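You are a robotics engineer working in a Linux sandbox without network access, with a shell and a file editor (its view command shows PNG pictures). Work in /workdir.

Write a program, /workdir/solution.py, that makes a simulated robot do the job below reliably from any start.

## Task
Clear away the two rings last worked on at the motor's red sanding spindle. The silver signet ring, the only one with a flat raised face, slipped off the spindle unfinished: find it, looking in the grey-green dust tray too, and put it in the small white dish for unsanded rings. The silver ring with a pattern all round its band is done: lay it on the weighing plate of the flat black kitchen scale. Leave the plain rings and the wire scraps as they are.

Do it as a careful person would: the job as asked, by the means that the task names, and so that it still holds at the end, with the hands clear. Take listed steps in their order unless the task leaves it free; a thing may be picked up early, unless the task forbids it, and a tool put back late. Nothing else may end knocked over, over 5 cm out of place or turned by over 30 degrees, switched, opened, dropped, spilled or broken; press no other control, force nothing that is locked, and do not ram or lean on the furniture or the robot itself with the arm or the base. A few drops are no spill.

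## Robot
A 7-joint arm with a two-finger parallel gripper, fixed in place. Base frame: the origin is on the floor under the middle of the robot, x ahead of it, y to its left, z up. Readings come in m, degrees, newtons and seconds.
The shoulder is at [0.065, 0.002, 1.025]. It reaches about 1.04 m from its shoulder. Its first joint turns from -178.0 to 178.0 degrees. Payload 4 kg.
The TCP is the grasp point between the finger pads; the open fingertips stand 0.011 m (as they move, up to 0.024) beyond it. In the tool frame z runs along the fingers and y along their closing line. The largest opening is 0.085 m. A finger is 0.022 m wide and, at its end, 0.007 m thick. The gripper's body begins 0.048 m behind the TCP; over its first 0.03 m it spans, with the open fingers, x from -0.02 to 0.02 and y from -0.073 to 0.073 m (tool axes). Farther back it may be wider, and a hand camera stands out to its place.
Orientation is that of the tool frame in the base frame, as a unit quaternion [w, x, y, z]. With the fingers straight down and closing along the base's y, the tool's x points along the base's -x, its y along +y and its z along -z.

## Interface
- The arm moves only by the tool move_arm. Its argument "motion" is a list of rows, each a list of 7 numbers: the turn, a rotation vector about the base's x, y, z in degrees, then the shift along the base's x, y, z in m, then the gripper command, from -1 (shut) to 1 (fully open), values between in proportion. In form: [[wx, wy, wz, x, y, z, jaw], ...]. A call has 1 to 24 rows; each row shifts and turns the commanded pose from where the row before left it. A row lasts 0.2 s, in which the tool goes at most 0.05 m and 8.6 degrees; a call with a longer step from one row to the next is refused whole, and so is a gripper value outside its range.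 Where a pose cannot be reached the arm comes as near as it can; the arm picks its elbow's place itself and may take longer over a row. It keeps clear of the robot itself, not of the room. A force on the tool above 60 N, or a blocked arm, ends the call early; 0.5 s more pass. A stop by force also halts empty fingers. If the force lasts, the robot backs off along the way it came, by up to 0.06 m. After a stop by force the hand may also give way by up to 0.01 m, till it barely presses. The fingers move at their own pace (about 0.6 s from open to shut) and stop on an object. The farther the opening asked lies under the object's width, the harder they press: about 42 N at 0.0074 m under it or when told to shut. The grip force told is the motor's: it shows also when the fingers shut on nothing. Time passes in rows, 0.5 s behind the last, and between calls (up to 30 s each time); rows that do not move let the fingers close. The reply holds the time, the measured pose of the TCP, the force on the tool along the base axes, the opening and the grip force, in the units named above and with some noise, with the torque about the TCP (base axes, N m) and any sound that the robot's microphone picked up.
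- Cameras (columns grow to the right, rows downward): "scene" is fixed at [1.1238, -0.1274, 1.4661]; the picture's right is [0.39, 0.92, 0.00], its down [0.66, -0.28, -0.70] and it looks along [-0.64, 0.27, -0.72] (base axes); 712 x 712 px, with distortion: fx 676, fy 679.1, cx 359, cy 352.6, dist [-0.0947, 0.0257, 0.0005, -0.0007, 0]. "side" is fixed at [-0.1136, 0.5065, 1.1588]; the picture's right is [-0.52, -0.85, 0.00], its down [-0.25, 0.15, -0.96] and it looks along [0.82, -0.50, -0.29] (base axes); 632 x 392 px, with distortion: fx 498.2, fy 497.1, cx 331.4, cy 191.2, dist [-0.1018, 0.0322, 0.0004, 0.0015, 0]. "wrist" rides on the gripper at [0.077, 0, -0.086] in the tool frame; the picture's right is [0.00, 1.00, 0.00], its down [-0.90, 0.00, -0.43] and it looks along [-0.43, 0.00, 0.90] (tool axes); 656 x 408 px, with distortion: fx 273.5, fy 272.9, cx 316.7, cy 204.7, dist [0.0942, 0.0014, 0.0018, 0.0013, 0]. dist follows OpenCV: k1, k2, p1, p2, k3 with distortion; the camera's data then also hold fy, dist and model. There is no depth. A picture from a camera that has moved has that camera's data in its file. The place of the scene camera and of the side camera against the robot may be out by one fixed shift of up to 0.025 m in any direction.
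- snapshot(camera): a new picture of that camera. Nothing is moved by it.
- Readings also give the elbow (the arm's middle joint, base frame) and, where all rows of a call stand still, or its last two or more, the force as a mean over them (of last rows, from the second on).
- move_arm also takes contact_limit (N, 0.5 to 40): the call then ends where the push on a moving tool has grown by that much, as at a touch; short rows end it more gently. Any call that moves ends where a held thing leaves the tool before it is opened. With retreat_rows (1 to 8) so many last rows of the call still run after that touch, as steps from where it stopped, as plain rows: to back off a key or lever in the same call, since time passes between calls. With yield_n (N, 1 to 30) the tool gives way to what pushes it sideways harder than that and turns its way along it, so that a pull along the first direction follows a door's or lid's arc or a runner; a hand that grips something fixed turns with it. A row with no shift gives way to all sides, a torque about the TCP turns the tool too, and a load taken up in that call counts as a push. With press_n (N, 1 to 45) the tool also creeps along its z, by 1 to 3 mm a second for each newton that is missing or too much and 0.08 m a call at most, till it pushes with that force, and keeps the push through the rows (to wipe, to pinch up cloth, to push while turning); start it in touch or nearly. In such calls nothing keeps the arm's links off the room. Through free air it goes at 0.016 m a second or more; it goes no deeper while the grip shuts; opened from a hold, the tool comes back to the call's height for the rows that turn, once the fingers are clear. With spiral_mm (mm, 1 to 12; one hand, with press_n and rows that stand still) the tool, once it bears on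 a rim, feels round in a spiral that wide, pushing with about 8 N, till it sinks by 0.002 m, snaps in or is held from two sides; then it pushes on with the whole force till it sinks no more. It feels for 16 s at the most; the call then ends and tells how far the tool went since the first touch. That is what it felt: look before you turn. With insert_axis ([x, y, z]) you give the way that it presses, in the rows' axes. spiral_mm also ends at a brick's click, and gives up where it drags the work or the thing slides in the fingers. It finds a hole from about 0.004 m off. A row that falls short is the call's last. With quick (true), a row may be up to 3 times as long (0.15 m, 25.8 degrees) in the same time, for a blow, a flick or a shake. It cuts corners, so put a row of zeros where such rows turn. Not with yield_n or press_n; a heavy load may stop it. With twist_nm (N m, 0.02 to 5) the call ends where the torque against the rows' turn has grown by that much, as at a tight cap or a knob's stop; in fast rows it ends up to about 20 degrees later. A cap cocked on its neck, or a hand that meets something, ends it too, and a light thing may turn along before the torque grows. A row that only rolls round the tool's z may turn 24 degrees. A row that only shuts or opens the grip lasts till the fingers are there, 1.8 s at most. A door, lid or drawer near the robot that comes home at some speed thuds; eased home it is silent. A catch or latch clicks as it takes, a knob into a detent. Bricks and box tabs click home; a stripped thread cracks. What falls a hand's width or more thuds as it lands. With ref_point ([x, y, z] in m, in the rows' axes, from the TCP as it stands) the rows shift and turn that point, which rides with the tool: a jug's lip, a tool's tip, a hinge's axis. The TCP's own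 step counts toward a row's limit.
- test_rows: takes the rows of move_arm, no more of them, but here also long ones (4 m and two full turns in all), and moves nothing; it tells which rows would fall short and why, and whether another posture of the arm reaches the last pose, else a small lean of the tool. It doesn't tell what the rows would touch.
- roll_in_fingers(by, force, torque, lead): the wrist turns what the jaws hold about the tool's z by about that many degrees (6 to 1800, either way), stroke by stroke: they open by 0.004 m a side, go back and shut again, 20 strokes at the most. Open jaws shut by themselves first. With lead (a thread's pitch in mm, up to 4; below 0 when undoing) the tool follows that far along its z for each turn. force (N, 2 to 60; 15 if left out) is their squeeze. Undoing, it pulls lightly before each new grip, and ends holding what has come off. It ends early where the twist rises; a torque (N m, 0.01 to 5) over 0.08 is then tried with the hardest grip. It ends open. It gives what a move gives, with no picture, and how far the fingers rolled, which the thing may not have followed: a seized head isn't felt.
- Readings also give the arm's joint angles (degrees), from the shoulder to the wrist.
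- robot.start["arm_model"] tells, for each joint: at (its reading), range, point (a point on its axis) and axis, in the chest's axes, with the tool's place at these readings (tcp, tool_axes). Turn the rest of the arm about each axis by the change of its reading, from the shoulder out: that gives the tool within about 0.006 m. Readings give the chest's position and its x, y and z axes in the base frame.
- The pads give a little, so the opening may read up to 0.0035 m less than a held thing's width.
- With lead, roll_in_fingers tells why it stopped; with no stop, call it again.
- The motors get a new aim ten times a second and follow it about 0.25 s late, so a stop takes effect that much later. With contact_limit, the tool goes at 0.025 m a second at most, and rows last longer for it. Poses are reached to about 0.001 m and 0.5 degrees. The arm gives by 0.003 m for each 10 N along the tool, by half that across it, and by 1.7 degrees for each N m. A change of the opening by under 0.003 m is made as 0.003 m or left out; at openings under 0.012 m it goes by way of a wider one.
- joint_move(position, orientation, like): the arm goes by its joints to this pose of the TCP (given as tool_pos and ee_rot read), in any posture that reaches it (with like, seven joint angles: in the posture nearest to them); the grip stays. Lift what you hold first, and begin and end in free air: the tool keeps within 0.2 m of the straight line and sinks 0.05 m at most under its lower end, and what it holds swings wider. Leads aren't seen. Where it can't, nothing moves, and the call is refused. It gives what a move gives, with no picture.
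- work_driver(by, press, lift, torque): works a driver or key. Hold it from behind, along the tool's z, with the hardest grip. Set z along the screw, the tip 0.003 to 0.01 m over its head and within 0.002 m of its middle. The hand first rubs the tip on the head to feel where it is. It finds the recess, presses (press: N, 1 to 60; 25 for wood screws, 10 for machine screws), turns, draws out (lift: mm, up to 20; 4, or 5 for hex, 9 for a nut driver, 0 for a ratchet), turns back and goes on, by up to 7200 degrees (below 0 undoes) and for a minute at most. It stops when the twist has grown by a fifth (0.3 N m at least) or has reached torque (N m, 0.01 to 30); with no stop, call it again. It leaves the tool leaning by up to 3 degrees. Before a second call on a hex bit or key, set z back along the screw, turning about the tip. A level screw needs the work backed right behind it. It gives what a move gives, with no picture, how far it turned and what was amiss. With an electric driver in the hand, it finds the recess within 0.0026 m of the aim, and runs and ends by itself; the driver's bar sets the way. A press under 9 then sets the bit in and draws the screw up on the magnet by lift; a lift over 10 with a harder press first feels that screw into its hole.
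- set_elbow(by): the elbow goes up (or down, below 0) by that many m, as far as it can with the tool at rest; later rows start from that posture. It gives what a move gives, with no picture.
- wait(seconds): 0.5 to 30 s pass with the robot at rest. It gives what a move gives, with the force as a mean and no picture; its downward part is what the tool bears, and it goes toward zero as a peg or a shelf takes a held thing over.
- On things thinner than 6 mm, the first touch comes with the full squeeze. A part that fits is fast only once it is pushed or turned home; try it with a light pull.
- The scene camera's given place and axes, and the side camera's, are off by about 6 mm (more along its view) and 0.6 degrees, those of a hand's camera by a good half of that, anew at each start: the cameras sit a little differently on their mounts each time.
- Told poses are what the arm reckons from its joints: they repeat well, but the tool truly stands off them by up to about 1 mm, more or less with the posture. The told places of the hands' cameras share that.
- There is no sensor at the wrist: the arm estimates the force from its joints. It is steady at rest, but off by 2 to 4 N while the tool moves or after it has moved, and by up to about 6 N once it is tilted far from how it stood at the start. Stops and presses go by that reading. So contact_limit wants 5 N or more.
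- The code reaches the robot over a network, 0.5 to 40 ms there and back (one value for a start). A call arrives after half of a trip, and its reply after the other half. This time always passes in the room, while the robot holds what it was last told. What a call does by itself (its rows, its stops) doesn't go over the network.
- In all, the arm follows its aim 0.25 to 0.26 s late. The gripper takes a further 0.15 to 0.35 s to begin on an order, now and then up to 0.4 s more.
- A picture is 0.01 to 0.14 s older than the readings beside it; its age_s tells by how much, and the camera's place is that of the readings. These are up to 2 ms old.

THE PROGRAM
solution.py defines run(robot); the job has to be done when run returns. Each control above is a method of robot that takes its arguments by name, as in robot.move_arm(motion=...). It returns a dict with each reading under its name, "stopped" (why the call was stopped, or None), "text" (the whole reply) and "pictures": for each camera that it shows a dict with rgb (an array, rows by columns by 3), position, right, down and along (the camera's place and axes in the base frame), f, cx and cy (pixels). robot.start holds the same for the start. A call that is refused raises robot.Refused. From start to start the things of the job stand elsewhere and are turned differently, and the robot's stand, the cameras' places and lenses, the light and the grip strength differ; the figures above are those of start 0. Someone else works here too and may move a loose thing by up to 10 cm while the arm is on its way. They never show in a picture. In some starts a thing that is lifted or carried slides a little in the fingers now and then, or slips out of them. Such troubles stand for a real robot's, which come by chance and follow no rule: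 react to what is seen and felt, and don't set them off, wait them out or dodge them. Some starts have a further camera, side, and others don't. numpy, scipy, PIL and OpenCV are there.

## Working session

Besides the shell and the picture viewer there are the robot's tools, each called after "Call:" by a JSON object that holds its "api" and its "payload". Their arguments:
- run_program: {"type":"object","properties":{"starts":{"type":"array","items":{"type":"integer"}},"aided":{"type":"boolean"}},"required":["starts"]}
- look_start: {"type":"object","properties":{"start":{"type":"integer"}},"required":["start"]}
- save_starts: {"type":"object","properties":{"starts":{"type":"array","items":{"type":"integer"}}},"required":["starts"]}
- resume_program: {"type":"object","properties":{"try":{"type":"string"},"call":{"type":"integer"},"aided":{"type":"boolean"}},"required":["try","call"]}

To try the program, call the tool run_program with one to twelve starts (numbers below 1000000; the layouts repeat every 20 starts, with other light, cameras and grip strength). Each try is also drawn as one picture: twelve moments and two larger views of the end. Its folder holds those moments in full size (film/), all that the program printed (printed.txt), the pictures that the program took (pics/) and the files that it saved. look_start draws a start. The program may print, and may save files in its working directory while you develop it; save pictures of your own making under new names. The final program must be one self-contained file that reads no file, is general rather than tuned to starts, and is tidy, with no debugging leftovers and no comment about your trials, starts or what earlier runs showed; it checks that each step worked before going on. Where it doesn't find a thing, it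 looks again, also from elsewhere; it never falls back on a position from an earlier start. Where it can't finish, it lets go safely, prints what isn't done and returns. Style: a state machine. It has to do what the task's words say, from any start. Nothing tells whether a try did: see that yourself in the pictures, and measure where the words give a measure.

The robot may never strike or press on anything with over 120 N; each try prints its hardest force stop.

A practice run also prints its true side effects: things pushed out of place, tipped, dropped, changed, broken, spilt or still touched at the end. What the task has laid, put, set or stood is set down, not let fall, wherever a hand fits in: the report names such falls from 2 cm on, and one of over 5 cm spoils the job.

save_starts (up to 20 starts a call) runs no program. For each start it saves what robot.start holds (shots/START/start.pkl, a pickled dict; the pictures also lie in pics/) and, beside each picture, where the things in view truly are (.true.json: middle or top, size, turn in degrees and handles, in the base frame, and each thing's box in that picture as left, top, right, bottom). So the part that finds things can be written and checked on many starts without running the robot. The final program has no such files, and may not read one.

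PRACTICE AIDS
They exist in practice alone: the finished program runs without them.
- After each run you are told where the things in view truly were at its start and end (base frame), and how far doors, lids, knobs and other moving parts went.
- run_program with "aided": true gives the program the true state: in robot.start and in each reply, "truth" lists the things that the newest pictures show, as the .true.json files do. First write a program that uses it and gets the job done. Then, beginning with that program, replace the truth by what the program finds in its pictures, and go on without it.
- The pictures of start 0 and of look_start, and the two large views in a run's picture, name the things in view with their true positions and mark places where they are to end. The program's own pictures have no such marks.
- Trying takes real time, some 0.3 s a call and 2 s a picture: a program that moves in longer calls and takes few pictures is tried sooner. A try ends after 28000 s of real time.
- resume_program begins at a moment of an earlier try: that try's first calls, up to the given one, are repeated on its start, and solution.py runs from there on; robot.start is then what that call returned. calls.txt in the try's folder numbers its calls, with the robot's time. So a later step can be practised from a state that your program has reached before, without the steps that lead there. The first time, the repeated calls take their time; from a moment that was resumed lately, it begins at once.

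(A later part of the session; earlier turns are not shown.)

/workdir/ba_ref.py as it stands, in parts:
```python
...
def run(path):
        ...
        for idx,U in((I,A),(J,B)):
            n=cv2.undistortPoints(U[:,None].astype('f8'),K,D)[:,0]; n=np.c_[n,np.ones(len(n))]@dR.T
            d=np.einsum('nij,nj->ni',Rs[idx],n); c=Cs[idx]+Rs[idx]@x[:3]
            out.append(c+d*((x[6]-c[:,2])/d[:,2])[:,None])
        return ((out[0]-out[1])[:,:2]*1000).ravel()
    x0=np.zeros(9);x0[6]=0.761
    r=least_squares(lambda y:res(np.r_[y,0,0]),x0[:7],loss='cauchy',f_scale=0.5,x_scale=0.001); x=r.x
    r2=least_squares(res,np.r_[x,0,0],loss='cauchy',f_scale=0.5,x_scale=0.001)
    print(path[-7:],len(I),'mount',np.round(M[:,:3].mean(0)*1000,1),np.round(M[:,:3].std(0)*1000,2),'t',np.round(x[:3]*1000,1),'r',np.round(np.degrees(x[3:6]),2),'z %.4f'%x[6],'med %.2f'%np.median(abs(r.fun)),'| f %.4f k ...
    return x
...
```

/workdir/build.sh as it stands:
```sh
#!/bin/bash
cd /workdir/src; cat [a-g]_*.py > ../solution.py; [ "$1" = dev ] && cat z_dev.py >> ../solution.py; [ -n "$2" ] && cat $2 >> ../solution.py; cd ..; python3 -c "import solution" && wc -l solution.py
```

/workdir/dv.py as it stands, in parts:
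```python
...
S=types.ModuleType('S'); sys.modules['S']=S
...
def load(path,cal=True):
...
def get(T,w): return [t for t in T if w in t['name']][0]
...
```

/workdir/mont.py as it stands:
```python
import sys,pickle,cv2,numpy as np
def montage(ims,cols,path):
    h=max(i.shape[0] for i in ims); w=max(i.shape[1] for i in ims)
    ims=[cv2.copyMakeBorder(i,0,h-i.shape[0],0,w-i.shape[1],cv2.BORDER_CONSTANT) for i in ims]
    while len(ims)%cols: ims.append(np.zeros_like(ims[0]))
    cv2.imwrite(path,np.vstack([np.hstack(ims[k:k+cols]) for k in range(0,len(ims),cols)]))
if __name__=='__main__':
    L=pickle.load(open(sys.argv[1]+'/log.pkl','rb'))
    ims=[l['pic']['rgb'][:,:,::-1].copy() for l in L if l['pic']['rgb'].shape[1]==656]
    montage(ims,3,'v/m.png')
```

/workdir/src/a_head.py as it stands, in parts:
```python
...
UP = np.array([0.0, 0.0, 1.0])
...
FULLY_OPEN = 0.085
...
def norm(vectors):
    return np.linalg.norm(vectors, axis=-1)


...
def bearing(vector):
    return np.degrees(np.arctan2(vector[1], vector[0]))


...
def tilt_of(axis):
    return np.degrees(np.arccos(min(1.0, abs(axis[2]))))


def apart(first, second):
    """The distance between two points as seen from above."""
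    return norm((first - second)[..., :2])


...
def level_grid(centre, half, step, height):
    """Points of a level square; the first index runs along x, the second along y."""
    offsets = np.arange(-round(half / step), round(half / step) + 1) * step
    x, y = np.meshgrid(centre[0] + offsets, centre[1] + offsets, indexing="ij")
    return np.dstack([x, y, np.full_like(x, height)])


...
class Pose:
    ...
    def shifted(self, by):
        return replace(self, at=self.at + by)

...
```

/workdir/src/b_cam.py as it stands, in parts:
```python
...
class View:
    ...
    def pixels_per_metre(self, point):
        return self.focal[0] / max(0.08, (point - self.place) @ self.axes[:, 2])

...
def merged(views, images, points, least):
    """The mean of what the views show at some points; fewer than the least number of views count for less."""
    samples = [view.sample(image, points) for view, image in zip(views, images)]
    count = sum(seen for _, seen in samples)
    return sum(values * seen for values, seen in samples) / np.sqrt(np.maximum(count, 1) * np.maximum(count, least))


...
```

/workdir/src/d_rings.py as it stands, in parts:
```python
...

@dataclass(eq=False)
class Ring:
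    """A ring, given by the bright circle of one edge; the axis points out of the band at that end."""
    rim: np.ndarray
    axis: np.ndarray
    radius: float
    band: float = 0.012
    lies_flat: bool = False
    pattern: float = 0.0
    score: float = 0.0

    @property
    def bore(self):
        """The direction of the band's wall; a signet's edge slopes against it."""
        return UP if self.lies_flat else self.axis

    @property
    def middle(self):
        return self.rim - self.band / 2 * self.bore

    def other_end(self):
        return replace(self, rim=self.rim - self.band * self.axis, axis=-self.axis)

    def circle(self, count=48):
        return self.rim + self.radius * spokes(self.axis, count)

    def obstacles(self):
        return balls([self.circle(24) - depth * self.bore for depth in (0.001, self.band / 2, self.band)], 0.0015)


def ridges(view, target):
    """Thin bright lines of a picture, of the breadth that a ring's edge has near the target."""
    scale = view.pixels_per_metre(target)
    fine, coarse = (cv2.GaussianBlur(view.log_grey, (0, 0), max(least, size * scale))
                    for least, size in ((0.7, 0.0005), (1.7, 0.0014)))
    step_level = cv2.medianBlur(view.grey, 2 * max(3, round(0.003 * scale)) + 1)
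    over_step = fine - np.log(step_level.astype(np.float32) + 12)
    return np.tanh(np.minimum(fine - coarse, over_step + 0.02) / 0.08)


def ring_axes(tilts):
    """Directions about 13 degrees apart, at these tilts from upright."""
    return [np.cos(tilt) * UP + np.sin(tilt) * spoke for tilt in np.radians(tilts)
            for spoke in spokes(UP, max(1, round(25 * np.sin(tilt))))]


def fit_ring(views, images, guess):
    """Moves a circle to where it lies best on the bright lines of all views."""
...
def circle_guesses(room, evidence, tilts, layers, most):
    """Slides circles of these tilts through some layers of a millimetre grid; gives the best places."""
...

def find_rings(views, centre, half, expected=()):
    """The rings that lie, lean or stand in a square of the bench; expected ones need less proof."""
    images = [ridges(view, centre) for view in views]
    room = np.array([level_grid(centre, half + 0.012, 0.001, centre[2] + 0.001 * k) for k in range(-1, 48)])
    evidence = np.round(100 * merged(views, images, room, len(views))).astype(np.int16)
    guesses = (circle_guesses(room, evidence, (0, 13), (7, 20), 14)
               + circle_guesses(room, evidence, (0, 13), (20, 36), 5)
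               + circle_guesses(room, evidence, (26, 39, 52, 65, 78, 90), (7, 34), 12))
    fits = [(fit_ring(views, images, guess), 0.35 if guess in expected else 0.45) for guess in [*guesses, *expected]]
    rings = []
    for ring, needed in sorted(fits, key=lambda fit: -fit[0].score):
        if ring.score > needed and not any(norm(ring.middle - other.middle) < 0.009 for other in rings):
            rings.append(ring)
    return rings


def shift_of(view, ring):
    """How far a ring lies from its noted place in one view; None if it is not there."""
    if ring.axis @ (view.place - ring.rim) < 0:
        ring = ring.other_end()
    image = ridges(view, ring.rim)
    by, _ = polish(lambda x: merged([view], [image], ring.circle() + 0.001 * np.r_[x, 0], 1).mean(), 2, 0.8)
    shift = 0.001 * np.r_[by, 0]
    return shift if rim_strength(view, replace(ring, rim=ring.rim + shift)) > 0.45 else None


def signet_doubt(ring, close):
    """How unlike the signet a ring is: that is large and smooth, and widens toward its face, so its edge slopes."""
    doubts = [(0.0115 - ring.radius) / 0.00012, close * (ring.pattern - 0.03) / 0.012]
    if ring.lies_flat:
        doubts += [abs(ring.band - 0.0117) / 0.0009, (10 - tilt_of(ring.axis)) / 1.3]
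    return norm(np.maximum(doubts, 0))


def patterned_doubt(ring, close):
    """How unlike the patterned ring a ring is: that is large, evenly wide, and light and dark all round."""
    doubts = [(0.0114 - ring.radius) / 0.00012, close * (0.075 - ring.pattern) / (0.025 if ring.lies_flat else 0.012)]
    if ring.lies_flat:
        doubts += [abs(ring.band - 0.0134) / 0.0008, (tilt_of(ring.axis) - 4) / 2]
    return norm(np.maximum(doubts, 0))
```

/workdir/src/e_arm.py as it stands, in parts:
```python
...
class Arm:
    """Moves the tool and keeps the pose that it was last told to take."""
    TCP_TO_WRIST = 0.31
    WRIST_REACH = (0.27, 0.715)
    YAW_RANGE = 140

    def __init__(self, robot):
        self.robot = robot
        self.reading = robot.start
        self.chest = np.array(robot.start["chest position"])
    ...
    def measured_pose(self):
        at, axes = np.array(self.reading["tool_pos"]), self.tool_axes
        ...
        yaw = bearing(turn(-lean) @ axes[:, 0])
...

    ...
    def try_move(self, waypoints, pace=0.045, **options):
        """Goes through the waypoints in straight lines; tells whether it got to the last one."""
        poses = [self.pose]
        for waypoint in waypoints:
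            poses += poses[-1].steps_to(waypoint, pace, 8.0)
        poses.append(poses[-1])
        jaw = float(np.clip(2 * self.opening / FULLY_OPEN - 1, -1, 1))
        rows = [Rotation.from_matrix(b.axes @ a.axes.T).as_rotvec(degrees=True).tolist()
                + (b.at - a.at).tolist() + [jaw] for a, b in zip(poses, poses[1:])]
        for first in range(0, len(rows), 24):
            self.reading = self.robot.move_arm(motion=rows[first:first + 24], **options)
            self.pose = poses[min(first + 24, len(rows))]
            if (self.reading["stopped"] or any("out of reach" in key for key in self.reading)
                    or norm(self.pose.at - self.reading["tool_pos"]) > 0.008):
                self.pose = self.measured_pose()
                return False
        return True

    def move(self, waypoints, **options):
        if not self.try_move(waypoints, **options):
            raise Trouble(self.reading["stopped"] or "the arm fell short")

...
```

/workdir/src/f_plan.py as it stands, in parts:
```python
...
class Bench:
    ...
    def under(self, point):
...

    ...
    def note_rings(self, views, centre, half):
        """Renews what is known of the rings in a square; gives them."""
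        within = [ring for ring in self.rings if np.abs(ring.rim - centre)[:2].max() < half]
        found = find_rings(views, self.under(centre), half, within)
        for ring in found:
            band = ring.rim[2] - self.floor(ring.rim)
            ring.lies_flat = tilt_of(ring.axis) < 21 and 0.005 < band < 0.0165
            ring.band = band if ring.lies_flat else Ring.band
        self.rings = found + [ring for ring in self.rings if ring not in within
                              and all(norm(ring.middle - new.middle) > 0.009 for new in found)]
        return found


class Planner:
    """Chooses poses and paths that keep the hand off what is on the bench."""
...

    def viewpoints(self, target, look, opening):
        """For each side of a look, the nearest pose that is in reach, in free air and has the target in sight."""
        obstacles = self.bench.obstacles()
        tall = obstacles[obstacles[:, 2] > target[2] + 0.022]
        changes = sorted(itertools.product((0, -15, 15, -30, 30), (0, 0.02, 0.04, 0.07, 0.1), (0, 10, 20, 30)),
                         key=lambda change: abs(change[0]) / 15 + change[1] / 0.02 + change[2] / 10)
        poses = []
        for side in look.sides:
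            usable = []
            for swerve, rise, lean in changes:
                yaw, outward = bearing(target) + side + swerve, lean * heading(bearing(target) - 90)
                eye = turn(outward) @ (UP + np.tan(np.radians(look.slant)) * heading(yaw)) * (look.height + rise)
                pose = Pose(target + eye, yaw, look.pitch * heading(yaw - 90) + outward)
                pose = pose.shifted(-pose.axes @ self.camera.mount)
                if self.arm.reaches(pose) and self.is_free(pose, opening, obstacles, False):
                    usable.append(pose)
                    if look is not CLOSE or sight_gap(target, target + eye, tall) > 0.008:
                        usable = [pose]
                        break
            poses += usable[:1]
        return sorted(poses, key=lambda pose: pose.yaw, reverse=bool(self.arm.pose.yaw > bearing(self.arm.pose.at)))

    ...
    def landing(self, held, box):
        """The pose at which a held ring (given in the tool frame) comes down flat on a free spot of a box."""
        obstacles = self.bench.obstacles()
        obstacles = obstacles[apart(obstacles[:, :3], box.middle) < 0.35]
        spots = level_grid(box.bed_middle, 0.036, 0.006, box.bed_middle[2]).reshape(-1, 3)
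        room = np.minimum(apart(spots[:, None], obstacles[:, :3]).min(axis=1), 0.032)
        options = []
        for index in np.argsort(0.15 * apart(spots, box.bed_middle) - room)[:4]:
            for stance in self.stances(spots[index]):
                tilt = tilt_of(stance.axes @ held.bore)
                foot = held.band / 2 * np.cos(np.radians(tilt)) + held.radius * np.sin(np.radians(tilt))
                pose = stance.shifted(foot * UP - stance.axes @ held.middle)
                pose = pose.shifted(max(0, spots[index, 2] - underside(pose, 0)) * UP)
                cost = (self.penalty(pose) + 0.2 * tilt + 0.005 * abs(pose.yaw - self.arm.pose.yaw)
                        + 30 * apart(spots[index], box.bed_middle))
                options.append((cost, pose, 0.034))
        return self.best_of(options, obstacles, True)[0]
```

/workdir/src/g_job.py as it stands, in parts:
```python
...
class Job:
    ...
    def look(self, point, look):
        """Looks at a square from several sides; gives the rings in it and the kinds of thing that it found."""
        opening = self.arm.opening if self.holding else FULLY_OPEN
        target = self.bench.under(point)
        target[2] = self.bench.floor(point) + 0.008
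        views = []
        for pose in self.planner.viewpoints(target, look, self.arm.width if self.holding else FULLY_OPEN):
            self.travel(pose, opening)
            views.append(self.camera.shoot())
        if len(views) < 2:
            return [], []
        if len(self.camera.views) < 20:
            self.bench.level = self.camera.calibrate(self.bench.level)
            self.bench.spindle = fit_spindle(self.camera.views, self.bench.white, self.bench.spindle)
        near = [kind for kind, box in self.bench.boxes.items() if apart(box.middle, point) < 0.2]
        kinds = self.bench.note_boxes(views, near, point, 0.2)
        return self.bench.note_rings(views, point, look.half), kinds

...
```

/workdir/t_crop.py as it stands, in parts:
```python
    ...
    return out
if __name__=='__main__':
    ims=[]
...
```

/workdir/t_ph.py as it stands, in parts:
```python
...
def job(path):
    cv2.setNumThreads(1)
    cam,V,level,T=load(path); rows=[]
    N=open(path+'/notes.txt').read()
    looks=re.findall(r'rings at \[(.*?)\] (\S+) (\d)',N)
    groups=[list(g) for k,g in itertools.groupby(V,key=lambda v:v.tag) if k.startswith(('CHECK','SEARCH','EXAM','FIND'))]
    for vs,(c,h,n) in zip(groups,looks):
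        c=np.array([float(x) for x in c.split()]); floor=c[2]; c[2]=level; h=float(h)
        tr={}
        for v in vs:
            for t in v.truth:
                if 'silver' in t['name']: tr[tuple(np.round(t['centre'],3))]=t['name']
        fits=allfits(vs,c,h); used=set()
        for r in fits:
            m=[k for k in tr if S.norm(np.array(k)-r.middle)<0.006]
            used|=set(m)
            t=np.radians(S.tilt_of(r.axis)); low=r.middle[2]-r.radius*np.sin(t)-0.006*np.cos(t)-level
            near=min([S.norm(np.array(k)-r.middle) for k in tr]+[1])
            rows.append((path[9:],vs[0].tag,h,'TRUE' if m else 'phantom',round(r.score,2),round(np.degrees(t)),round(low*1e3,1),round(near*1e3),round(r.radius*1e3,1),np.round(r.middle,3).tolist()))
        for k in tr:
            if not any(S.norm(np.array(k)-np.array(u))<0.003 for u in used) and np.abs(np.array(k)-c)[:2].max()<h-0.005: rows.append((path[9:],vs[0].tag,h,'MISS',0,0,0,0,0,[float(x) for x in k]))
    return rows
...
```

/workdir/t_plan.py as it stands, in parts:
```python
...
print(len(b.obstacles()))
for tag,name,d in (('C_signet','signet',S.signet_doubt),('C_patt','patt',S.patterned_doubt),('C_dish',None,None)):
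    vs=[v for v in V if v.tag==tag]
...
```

View /workdir/v/m.png

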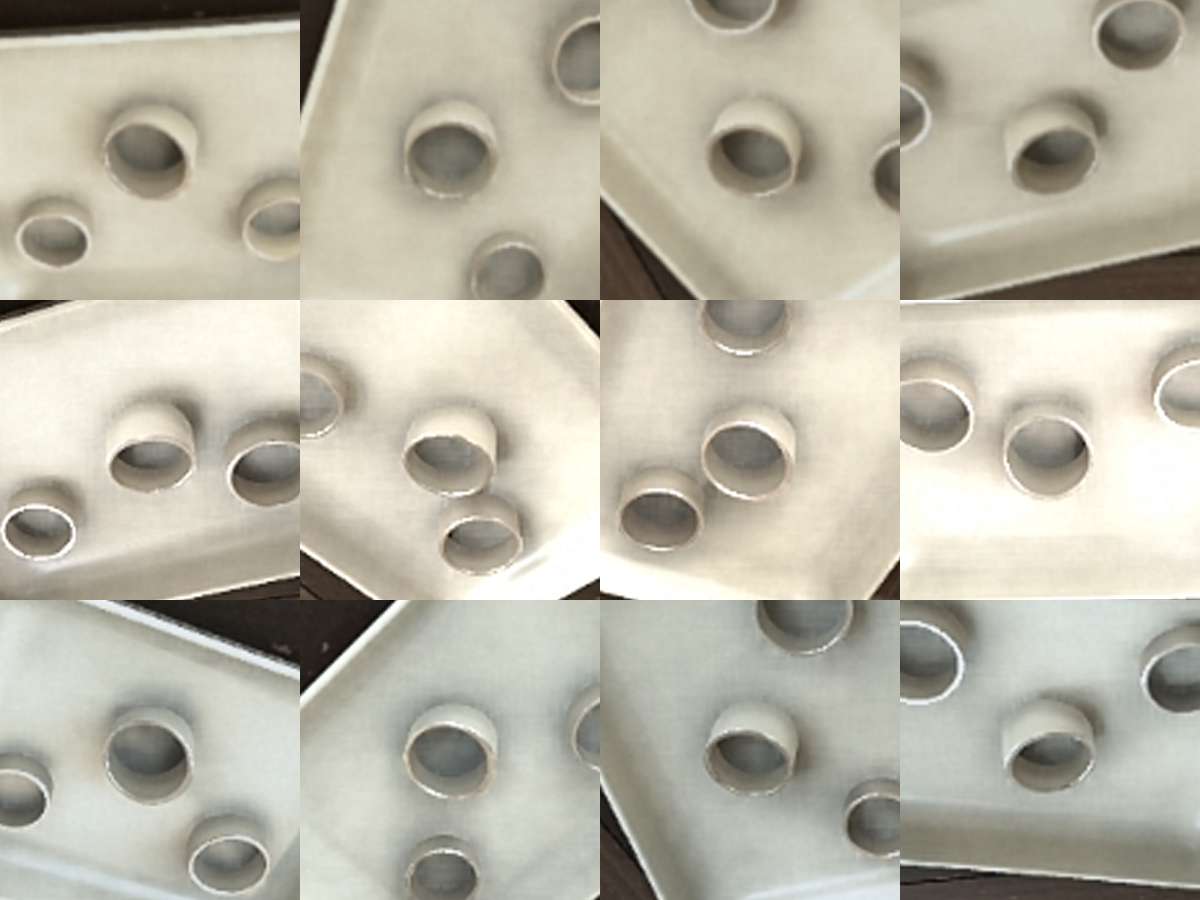

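```bash
cd /workdir; cat > t_ev.py <<'EOF'
from dv import *
import itertools,re,collections
from multiprocessing import Pool
from dataclasses import replace
def looks_of(path):
    cam,V,level,T=load(path)
    if not os.path.exists(path+'/notes.txt'):
        for tag,w,h in (('W_tray','signet',.12),('C_signet','signet',.07),('W_tip','patt',.12),('C_patt','patt',.07),('C_dish','casting',.07)):
            vs=[v for v in V if v.tag==tag]
            if vs: yield vs,np.r_[get(T,w)['c'][:2],level],h,T
        return
    looks=re.findall(r'rings at \[(.*?)\] (\S+) (\d)',open(path+'/notes.txt').read())
    groups=[list(g) for k,g in itertools.groupby(V,key=lambda v:v.tag) if k.startswith(('CHECK','SEARCH','EXAM','FIND'))]
    for vs,(c,h,n) in list(zip(groups,looks))[:-1]:
        c=np.array([float(x) for x in c.split()]); c[2]=level
        yield vs,c,float(h),T
def truth_of(vs):
    tr=[]
    for v in vs:
        for t in v.truth:
            if 'silver' in t['name'] and all(S.norm(np.array(t['centre'])-k)>0.003 for k,_ in tr): tr.append((np.array(t['centre']),t['name']))
    return tr
def job(a):
    path,mod=a
    cv2.setNumThreads(1); rows=[]
    F={}; exec(open(mod).read(),F)
    for vs,c,h,T in looks_of(path):
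        tr=truth_of(vs); t0=time.process_time(); fits=F['allfits'](vs,c,h); dt=time.process_time()-t0
        dish=get(T,'casting')['c']; pan=get(T,'pan')['c']; tray=get(T,'tray')['c']
        def where(p): return ('dish',.003) if S.apart(p,dish)<.07 else ('scale',.0172) if S.apart(p,pan)<.09 else ('tray',.003) if S.apart(p,tray)<.07 else ('paper',0)
        def row(kind,r,err):
            w,fl=where(r.middle); t=np.radians(S.tilt_of(r.axis))
            return dict(run=path[-9:],tag=vs[0].tag,h=h,kind=kind,where=w,sc=r.score,tilt=np.degrees(t),r=r.radius*1e3,band=(r.rim[2]-c[2]-fl)*1e3,pat=r.pattern*1e3,err=err*1e3,low=(r.middle[2]-r.radius*np.sin(t)-0.006*np.cos(t)-c[2]-fl)*1e3,dt=dt,at=np.round(r.middle,3))
        rest=list(fits)
        for k,n in tr:
            m=[r for r in rest if S.norm(k-r.middle)<0.006]
            kind='signet' if 'signet' in n else 'patt' if 'patt' in n else 'lean' if abs(k[2]-.772)<.0011 else n.split(' plain ')[0][:5]+n.split(' plain ')[1][:3]
            if m: rest.remove(m[0])
            if np.abs(k-c)[:2].max()<h-0.003:
                rows.append(row(kind,m[0],S.apart(k,m[0].middle)) if m else row(kind,S.Ring(k,S.UP,.011),0))
        rows+=[row('phantom',r,min([S.norm(k-r.middle) for k,_ in tr]+[1])) for r in rest]
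    return rows
def report(rows):
    G=collections.defaultdict(list)
    for r in rows: G[r['h'],r['kind'],r['where']].append(r)
    for k in sorted(G):
        g=G[k]; ok=[r for r in g if r['sc']>0.3] or g
        f=lambda n,p='%.1f':(p+'-'+p)%(min(r[n] for r in ok),max(r[n] for r in ok))
        sc=sorted(r['sc'] for r in g)
        if k[1]=='phantom': print(k,len(g),'top',np.round(sc[-4:],2),'resting',np.round(sorted(r['sc'] for r in g if abs(r['low'])<4)[-4:],2))
        else: print(k,len(g),'sc',np.round(sc[:3],2),'med %.2f'%np.median(sc),'r',f('r','%.2f'),'b',f('band'),'t',f('tilt','%.0f'),'p',f('pat','%.0f'),'e %.1f'%max(r['err'] for r in ok))
    print('time %.1f'%np.mean([r['dt'] for r in rows]))
if __name__=='__main__':
    runs=sorted(sum([glob.glob('runs/%s_*'%p) for p in (sys.argv[2:] or ['007','008','011'])],[]))
    rows=sum(Pool(2).map(job,[(p,sys.argv[1]) for p in runs],1),[])
    pickle.dump(rows,open(sys.argv[1]+'.pkl','wb')); report(rows)
EOF
cat > vA.py <<'EOF'
from dv import *
def dog(view,target):
    scale = view.pixels_per_metre(target)
    fine, coarse = (cv2.GaussianBlur(view.log_grey, (0, 0), max(least, size * scale)) for least, size in ((0.7, 0.0005), (1.7, 0.0014)))
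    return np.tanh((fine-coarse)/0.08)
def fits_with(views,centre,half,f,steep=True):
    images = [f(view, centre) for view in views]
    room = np.array([S.level_grid(centre, half + 0.012, 0.001, centre[2] + 0.001 * k) for k in range(-1, 48)])
    evidence = np.round(100 * S.merged(views, images, room, len(views))).astype(np.int16)
    g = S.circle_guesses(room, evidence, (0, 13), (7, 20), 14)+ S.circle_guesses(room, evidence, (0, 13), (20, 36), 5)
    if steep: g+= S.circle_guesses(room, evidence, (26, 39, 52, 65, 78, 90), (7, 34), 12)
    return [S.fit_ring(views,images,x) for x in g]
def dedupe(fits):
    out=[]
    for r in sorted(fits,key=lambda r:-r.score):
        if r.score>0.2 and not any(S.norm(r.middle-o.middle)<0.009 for o in out): out.append(r)
    return out
def allfits(views,centre,half): return dedupe(fits_with(views,centre,half,S.ridges))
EOF
cat > vB.py <<'EOF'
from vA import *
def allfits(views,centre,half): return dedupe(fits_with(views,centre,half,dog))
EOF
export OMP_NUM_THREADS=1 OPENBLAS_NUM_THREADS=1; ls runs/008_start101; time python3 t_ev.py vA.py
```

```text
cal.npy
cal7.npy
calls.txt
film
film.png
log.pkl
notes.txt
pics
printed.txt
solution.py
(0.07, 'largecas', 'dish') 16 sc [0.41 0.68 0.71] med 0.85 r 11.12-11.71 b 9.1-11.2 t 1-10 p 3-7 e 1.6
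(0.07, 'lean', 'paper') 9 sc [0.33 0.41 0.44] med 0.52 r 10.60-11.06 b 12.5-15.3 t 39-63 p 13-28 e 4.8
(0.07, 'mid-scas', 'paper') 8 sc [0.8  0.87 0.87] med 0.89 r 10.92-11.04 b 9.0-9.8 t 1-4 p 8-39 e 1.7
(0.07, 'mid-spol', 'paper') 9 sc [0.61 0.61 0.65] med 0.66 r 10.53-10.96 b 9.8-10.6 t 2-7 p 16-29 e 1.9
(0.07, 'patt', 'paper') 9 sc [0.82 0.9  0.93] med 0.94 r 11.44-11.59 b 13.0-13.7 t 0-2 p 108-185 e 0.7
(0.07, 'patt', 'scale') 8 sc [1. 1. 1.] med 1.00 r 11.28-11.50 b 13.0-13.6 t 0-2 p 110-174 e 1.3
(0.07, 'phantom', 'dish') 49 top [0.33 0.33 0.35 0.36] resting [0.27 0.27 0.28 0.3 ]
(0.07, 'phantom', 'paper') 49 top [0.37 0.38 0.38 0.4 ] resting [0.21 0.22 0.22 0.32]
(0.07, 'phantom', 'scale') 8 top [0.31 0.31 0.33 0.46] resting []
(0.07, 'phantom', 'tray') 25 top [0.34 0.35 0.35 0.37] resting []
(0.07, 'signet', 'dish') 8 sc [0.26 0.34 0.62] med 0.74 r 11.21-12.01 b 8.6-11.4 t 7-11 p 3-7 e 1.6
(0.07, 'signet', 'tray') 8 sc [0.89 0.93 0.95] med 0.97 r 11.49-11.62 b 10.9-11.7 t 10-12 p 4-7 e 1.6
(0.07, 'smallcas', 'dish') 16 sc [0.7  0.72 0.72] med 0.75 r 10.24-10.88 b 8.0-9.1 t 1-5 p 5-12 e 1.9
(0.07, 'smallcas', 'paper') 9 sc [0.79 0.84 0.84] med 0.86 r 9.89-10.09 b 7.8-8.4 t 0-2 p 7-13 e 1.0
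(0.12, 'lean', 'paper') 7 sc [0.4  0.41 0.51] med 0.51 r 10.92-11.27 b 15.1-16.0 t 48-51 p 11-16 e 2.3
(0.12, 'mid-scas', 'paper') 7 sc [0.77 0.79 0.79] med 0.84 r 10.95-11.03 b 9.2-10.5 t 1-3 p 9-13 e 1.6
(0.12, 'mid-spol', 'paper') 7 sc [0.57 0.61 0.62] med 0.62 r 10.77-11.04 b 9.4-10.5 t 6-13 p 0-30 e 2.3
(0.12, 'patt', 'paper') 7 sc [0.79 0.88 0.9 ] med 0.91 r 11.37-11.53 b 13.5-14.4 t 1-3 p 0-104 e 1.0
(0.12, 'phantom', 'paper') 37 top [0.33 0.36 0.38 0.41] resting [0.29]
(0.12, 'phantom', 'tray') 9 top [0.33 0.33 0.33 0.33] resting []
(0.12, 'signet', 'tray') 8 sc [0.96 0.96 0.96] med 0.96 r 11.31-11.47 b 10.9-12.3 t 9-11 p 5-9 e 1.6
(0.12, 'smallcas', 'paper') 14 sc [0.68 0.77 0.78] med 0.84 r 9.88-10.12 b 7.4-9.4 t 1-10 p 12-29 e 1.6
time 2.7
real	1m26.691s
user	2m30.376s
sys	0m12.538s
```

```bash
cd /workdir; export OMP_NUM_THREADS=1 OPENBLAS_NUM_THREADS=1; time python3 t_ev.py vB.py
```

```text
(0.07, 'largecas', 'dish') 16 sc [0.68 0.73 0.73] med 0.83 r 11.09-11.49 b 9.2-10.9 t 0-3 p 3-7 e 1.3
(0.07, 'lean', 'paper') 9 sc [0.   0.33 0.48] med 0.54 r 10.67-11.03 b 12.9-15.7 t 40-63 p 11-28 e 4.5
(0.07, 'mid-scas', 'paper') 8 sc [0.78 0.85 0.86] med 0.89 r 10.78-10.99 b 9.0-9.7 t 0-2 p 9-38 e 1.6
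(0.07, 'mid-spol', 'paper') 9 sc [0.61 0.62 0.64] med 0.65 r 10.57-10.87 b 9.8-10.7 t 2-8 p 17-30 e 1.9
(0.07, 'patt', 'paper') 9 sc [0.82 0.89 0.92] med 0.93 r 11.39-11.53 b 13.0-13.5 t 0-2 p 106-183 e 0.7
(0.07, 'patt', 'scale') 8 sc [1. 1. 1.] med 1.00 r 11.29-11.43 b 13.0-13.5 t 0-1 p 110-170 e 1.3
(0.07, 'phantom', 'dish') 12 top [0.32 0.33 0.33 0.33] resting [0.21 0.24 0.24]
(0.07, 'phantom', 'paper') 36 top [0.36 0.36 0.37 0.39] resting [0.23]
(0.07, 'phantom', 'scale') 22 top [0.33 0.36 0.37 0.45] resting []
(0.07, 'phantom', 'tray') 32 top [0.34 0.34 0.35 0.35] resting []
(0.07, 'signet', 'dish') 8 sc [0.5  0.55 0.56] med 0.73 r 11.32-12.07 b 10.6-11.1 t 10-17 p 3-6 e 1.9
(0.07, 'signet', 'tray') 8 sc [0.88 0.92 0.95] med 0.97 r 11.36-11.51 b 11.1-11.7 t 11-13 p 4-7 e 1.5
(0.07, 'smallcas', 'dish') 16 sc [0.68 0.71 0.72] med 0.76 r 10.13-10.39 b 7.7-8.8 t 0-2 p 5-10 e 1.6
(0.07, 'smallcas', 'paper') 9 sc [0.77 0.84 0.84] med 0.86 r 9.81-9.99 b 7.5-8.2 t 1-1 p 6-13 e 1.0
(0.12, 'lean', 'paper') 7 sc [0. 0. 0.] med 0.00 r 10.91-11.09 b 15.3-15.7 t 49-50 p 12-13 e 1.1
(0.12, 'mid-scas', 'paper') 7 sc [0.77 0.78 0.79] med 0.83 r 10.88-10.96 b 9.3-10.4 t 1-2 p 8-13 e 1.4
(0.12, 'mid-spol', 'paper') 7 sc [0.54 0.59 0.6 ] med 0.60 r 10.71-10.97 b 9.5-10.6 t 4-13 p 14-37 e 2.0
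(0.12, 'patt', 'paper') 7 sc [0.79 0.87 0.88] med 0.91 r 11.26-11.45 b 13.4-14.1 t 1-3 p 0-105 e 1.0
(0.12, 'phantom', 'paper') 37 top [0.33 0.37 0.38 0.41] resting [0.21 0.23 0.23 0.24]
(0.12, 'signet', 'tray') 8 sc [0.95 0.95 0.95] med 0.96 r 11.23-11.32 b 10.7-12.3 t 10-13 p 5-9 e 1.8
(0.12, 'smallcas', 'paper') 14 sc [0.65 0.74 0.76] med 0.82 r 9.79-10.01 b 7.3-9.0 t 0-5 p 12-31 e 1.0
time 2.9
real	1m32.726s
user	2m45.388s
sys	0m12.233s
```

```bash
cd /workdir; sed -i "s/if not os.path.exists(path+'\/notes.txt'):/if V[0].tag=='S':/" t_ev.py
cat > vC.py <<'EOF'
from vA import *
def allfits(views,centre,half):
    room = np.array([S.level_grid(centre, half + 0.012, 0.001, centre[2] + 0.001 * k) for k in range(-1, 48)])
    D=[dog(v,centre) for v in views]; R=[S.ridges(v,centre) for v in views]
    ed,er=(np.round(100 * S.merged(views, im, room, len(views))).astype(np.int16) for im in (D,R))
    g = S.circle_guesses(room, ed, (0, 13), (7, 20), 12)+S.circle_guesses(room, er, (0, 13), (7, 20), 10)+ S.circle_guesses(room, er, (0, 13), (20, 36), 5)+ S.circle_guesses(room, er, (26, 39, 52, 65, 78, 90), (7, 34), 14)
    return dedupe([S.fit_ring(views,D,x) for x in g])
EOF
export OMP_NUM_THREADS=1 OPENBLAS_NUM_THREADS=1; time python3 t_ev.py vC.py
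```

```text
(0.07, 'largecas', 'dish') 28 sc [0.59 0.61 0.64] med 0.82 r 11.09-11.49 b 9.2-10.9 t 0-4 p 3-7 e 1.5
(0.07, 'lean', 'paper') 21 sc [0.25 0.33 0.37] med 0.57 r 10.74-11.04 b 12.9-15.8 t 46-63 p 10-28 e 4.5
(0.07, 'mid-scas', 'paper') 17 sc [0.76 0.78 0.81] med 0.87 r 10.78-10.99 b 9.0-9.7 t 0-3 p 6-69 e 1.6
(0.07, 'mid-spol', 'paper') 20 sc [0.53 0.56 0.57] med 0.63 r 10.57-10.87 b 9.8-10.7 t 2-8 p 11-30 e 1.9
(0.07, 'patt', 'paper') 21 sc [0.82 0.86 0.86] med 0.93 r 11.39-11.58 b 12.8-13.5 t 0-4 p 84-183 e 1.4
(0.07, 'patt', 'scale') 8 sc [1. 1. 1.] med 1.00 r 11.29-11.43 b 13.0-13.5 t 0-1 p 110-170 e 1.3
(0.07, 'phantom', 'dish') 44 top [0.33 0.33 0.34 0.37] resting [0.2  0.21 0.24 0.24]
(0.07, 'phantom', 'paper') 118 top [0.39 0.39 0.4  0.43] resting [0.25 0.28 0.31 0.32]
(0.07, 'phantom', 'scale') 19 top [0.33 0.33 0.33 0.45] resting []
(0.07, 'phantom', 'tray') 61 top [0.35 0.35 0.35 0.36] resting []
(0.07, 'signet', 'dish') 8 sc [0.52 0.56 0.58] med 0.73 r 11.32-12.18 b 10.7-11.1 t 10-18 p 3-7 e 1.9
(0.07, 'signet', 'tray') 20 sc [0.74 0.8  0.89] med 0.97 r 11.36-11.51 b 11.1-11.9 t 10-13 p 4-8 e 1.5
(0.07, 'smallcas', 'dish') 28 sc [0.61 0.68 0.68] med 0.76 r 10.13-10.41 b 7.7-8.8 t 0-3 p 4-12 e 1.6
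(0.07, 'smallcas', 'paper') 20 sc [0.77 0.8  0.84] med 0.87 r 9.81-9.99 b 7.6-8.2 t 0-2 p 6-13 e 1.6
(0.12, 'lean', 'paper') 19 sc [0.34 0.35 0.41] med 0.49 r 10.89-11.41 b 14.6-16.2 t 49-51 p 8-14 e 2.0
(0.12, 'mid-scas', 'paper') 19 sc [0.68 0.72 0.76] med 0.82 r 10.81-10.99 b 8.8-10.4 t 0-2 p 8-14 e 1.3
(0.12, 'mid-spol', 'paper') 19 sc [0.56 0.56 0.57] med 0.61 r 10.63-10.98 b 8.6-10.7 t 3-20 p 0-37 e 2.4
(0.12, 'patt', 'paper') 22 sc [0.52 0.53 0.56] med 0.87 r 11.29-11.59 b 12.9-14.5 t 0-4 p 0-105 e 1.1
(0.12, 'phantom', 'paper') 133 top [0.42 0.43 0.47 0.47] resting [0.33 0.41 0.42 0.47]
(0.12, 'phantom', 'tray') 27 top [0.39 0.39 0.4  0.41] resting []
(0.12, 'signet', 'tray') 23 sc [0.77 0.78 0.78] med 0.98 r 11.17-11.32 b 10.6-12.2 t 11-14 p 5-10 e 1.8
(0.12, 'smallcas', 'paper') 38 sc [0.47 0.55 0.65] med 0.82 r 9.78-9.99 b 6.5-9.5 t 0-6 p 12-31 e 1.4
time 3.5
real	3m29.138s
user	6m6.643s
sys	0m34.587s
```

```bash
cd /workdir; python3 - <<'EOF'
import pickle
rows=pickle.load(open('vC.py.pkl','rb'))
for r in rows:
    rest=(r['tilt']<21 and 6<r['band']<16.5) or (r['tilt']>=21 and abs(r['low'])<4)
    if (r['kind']=='phantom' and rest and r['sc']>0.28) or (r['kind']!='phantom' and (not rest or r['sc']<0.4)): print(r['run'],r['tag'],r['kind'],r['where'],'sc %.2f t %.0f r %.1f b %.1f low %.1f err %.0f'%(r['sc'],r['tilt'],r['r'],r['band'],r['low'],r['err']),r['at'])
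EOF
```

```text
07_start0 W_tray phantom paper sc 0.41 t 69 r 11.4 b 19.0 low 4.0 err 11 [0.519 0.298 0.778]
07_start3 C_patt phantom paper sc 0.31 t 16 r 9.3 b 14.9 low 0.9 err 47 [0.413 0.291 0.769]
_start107 W_tip lean paper sc 0.34 t 50 r 11.2 b 15.3 low -1.0 err 1 [0.456 0.158 0.772]
_start107 W_tip phantom paper sc 0.33 t 76 r 9.4 b 9.8 low -2.2 err 13 [0.442 0.198 0.769]
_start107 C_patt lean paper sc 0.39 t 61 r 11.0 b 13.9 low -1.6 err 3 [0.455 0.156 0.772]
_start114 W_tray phantom paper sc 0.42 t 68 r 11.3 b 18.5 low 3.6 err 10 [0.519 0.299 0.777]
_start116 W_tray phantom paper sc 0.47 t 68 r 11.4 b 19.0 low 3.9 err 10 [0.469 0.3   0.777]
tart10809 EXAMINE33 lean paper sc 0.37 t 54 r 10.9 b 15.1 low -0.7 err 2 [0.404 0.258 0.772]
tart10809 EXAMINE37 phantom paper sc 0.32 t 1 r 9.5 b 15.4 low 3.2 err 11 [0.443 0.299 0.77 ]
start3100 SEARCH29 lean paper sc 0.35 t 51 r 11.4 b 15.1 low -1.3 err 1 [0.506 0.258 0.772]
start3100 SEARCH29 phantom paper sc 0.28 t 58 r 10.8 b 19.5 low 4.0 err 11 [0.505 0.248 0.777]
start3100 EXAMINE33 lean paper sc 0.25 t 11 r 9.9 b 21.0 low 7.3 err 4 [0.504 0.263 0.776]
start8605 EXAMINE29 lean paper sc 0.33 t 63 r 11.0 b 12.9 low -2.3 err 4 [0.457 0.155 0.772]
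```

```bash
cd /workdir; python3 - <<'EOF'
s=open('src/d_rings.py').read()
a=s.index('def ridges('); b=s.index('def ring_axes')
s=s[:a]+'''def bright_edges(view, target, lines_only=False):
    """Bright lines as broad as a ring's edge near the target, and the bright side of each step from dark to light."""
    scale = view.pixels_per_metre(target)
    fine, coarse = (cv2.GaussianBlur(view.log_grey, (0, 0), max(least, size * scale))
                    for least, size in ((0.7, 0.0005), (1.7, 0.0014)))
    if lines_only:
        steps = cv2.medianBlur(view.grey, 2 * max(3, round(0.003 * scale)) + 1)
        coarse = np.maximum(coarse, np.log(steps.astype(np.float32) + 12) - 0.02)
    return np.tanh((fine - coarse) / 0.08)


'''+s[b:]
a=s.index('def find_rings('); b=s.index('def shift_of')
s=s[:a]+'''def find_rings(views, centre, half, floor_at, expected=()):
    """The rings in a square of the bench; those that rest on the floor or are expected need less proof."""
    room = np.array([level_grid(centre, half + 0.012, 0.001, centre[2] + 0.001 * k) for k in range(-1, 48)])
    edges, lines = ([bright_edges(view, centre, lines_only) for view in views] for lines_only in (False, True))
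    on_edges, on_lines = (np.round(100 * merged(views, images, room, len(views))).astype(np.int16)
                          for images in (edges, lines))
    guesses = (circle_guesses(room, on_edges, (0, 13), (7, 20), 12)
               + circle_guesses(room, on_lines, (0, 13), (7, 20), 10)
               + circle_guesses(room, on_lines, (0, 13), (20, 36), 5)
               + circle_guesses(room, on_lines, (26, 39, 52, 65, 78, 90), (7, 34), 14))
    fits = [(fit_ring(views, edges, guess), 0.08 * (guess in expected)) for guess in [*guesses, *expected]]
    rings = []
    for ring, allowance in sorted(fits, key=lambda fit: -fit[0].score):
        floor = floor_at(ring.rim)
        ring.lies_flat = tilt_of(ring.axis) < 22 and 0.006 < ring.rim[2] - floor < 0.0165
        ring.band = ring.rim[2] - floor if ring.lies_flat else USUAL_BAND
        needed = 0.35 if abs(ring.middle[2] - ring.foot(ring.bore) - floor) < 0.003 else 0.55
        if ring.score + allowance > needed and not any(map(ring.overlaps, rings)):
            rings.append(ring)
    return rings


'''+s[b:]
s=s.replace("image = ridges(view, ring.rim)","image = bright_edges(view, ring.rim)")
s=s.replace("@dataclass(eq=False)\nclass Ring:","USUAL_BAND = 0.012\n\n\n@dataclass(eq=False)\nclass Ring:").replace("band: float = 0.012","band: float = USUAL_BAND")
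s=s.replace('''    def other_end(self):''','''    def foot(self, bore):
        """How far the ring reaches down from its middle when its wall has this direction."""
        return self.band / 2 * abs(bore[2]) + self.radius * norm(bore[:2])

    def overlaps(self, other):
        return norm(self.middle - other.middle) < (0.018 if self.lies_flat and other.lies_flat else 0.0105)

    def other_end(self):''')
a=s.index('def signet_doubt(')
s=s[:a]+'''def signet_doubt(ring, close):
    """How unlike the signet a ring is: that is large and smooth, and widens toward its face, so its edge slopes."""
    doubts = [((0.0114 if close else 0.0112) - ring.radius) / 0.00012, close * (ring.pattern - 0.03) / 0.012]
    doubts += [abs(ring.band - 0.0115) / 0.0009, (10.5 - tilt_of(ring.axis)) / 1.3] if ring.lies_flat else [2.0]
    return norm(np.maximum(doubts, 0))


def patterned_doubt(ring, close):
    """How unlike the patterned ring a ring is: that is large, evenly wide, and light and dark all round."""
    doubts = [(0.0113 - ring.radius) / 0.00012, close * (0.075 - ring.pattern) / (0.025 if ring.lies_flat else 0.015)]
    doubts += [abs(ring.band - 0.0133) / 0.0008, (tilt_of(ring.axis) - 4) / 2] if ring.lies_flat else [2.0]
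    return norm(np.maximum(doubts, 0))


'''
open('src/d_rings.py','w').write(s)

s=open('src/f_plan.py').read()
a=s.index('        found = find_rings(views'); b=s.index('        return found\n\n\nclass Planner')
s=s[:a]+'''        found = find_rings(views, self.under(centre), half, self.floor, within)
        self.rings = found + [ring for ring in self.rings if ring not in within and not any(map(ring.overlaps, found))]
'''+s[b:]
s=s.replace('''                tilt = tilt_of(stance.axes @ held.bore)
                foot = held.band / 2 * np.cos(np.radians(tilt)) + held.radius * np.sin(np.radians(tilt))
                pose = stance.shifted(foot * UP - stance.axes @ held.middle)
''','''                bore = stance.axes @ held.bore
                pose = stance.shifted(held.foot(bore) * UP - stance.axes @ held.middle)
''').replace("0.2 * tilt + 0.005","0.2 * tilt_of(bore) + 0.005")
s=s.replace("def viewpoints(self, target, look, opening):","def viewpoints(self, target, look, offset, opening):").replace("bearing(target) + side + swerve,","bearing(target) + side + offset + swerve,")
open('src/f_plan.py','w').write(s)

s=open('src/g_job.py').read()
s=s.replace('''        views = []
        for pose in self.planner.viewpoints(target, look, self.arm.width if self.holding else FULLY_OPEN):''','''        offset = (0, 22, -22)[self.errand.troubles % 3]  # after a trouble, look from elsewhere
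        views = []
        for pose in self.planner.viewpoints(target, look, offset, self.arm.width if self.holding else FULLY_OPEN):''')
open('src/g_job.py','w').write(s)

s=open('src/e_arm.py').read()
a=s.index("        for first in range(0, len(rows), 24):"); b=s.index("    def move(self")
s=s[:a]+'''        for first in range(0, len(rows), 24):
            self.reading = self.robot.move_arm(motion=rows[first:first + 24], **options)
            self.pose = self.measured_pose()
            if (self.reading["stopped"] or any("out of reach" in key for key in self.reading)
                    or norm(poses[min(first + 24, len(rows))].at - self.pose.at) > 0.008):
                return False
        return True

'''+s[b:]
s=s.replace('"""Moves the tool and keeps the pose that it was last told to take."""','"""Moves the tool and keeps its last readings."""')
open('src/e_arm.py','w').write(s)
EOF
./build.sh dev; grep -n "ridges" src/*.py
```

```text
1360 solution.py
```

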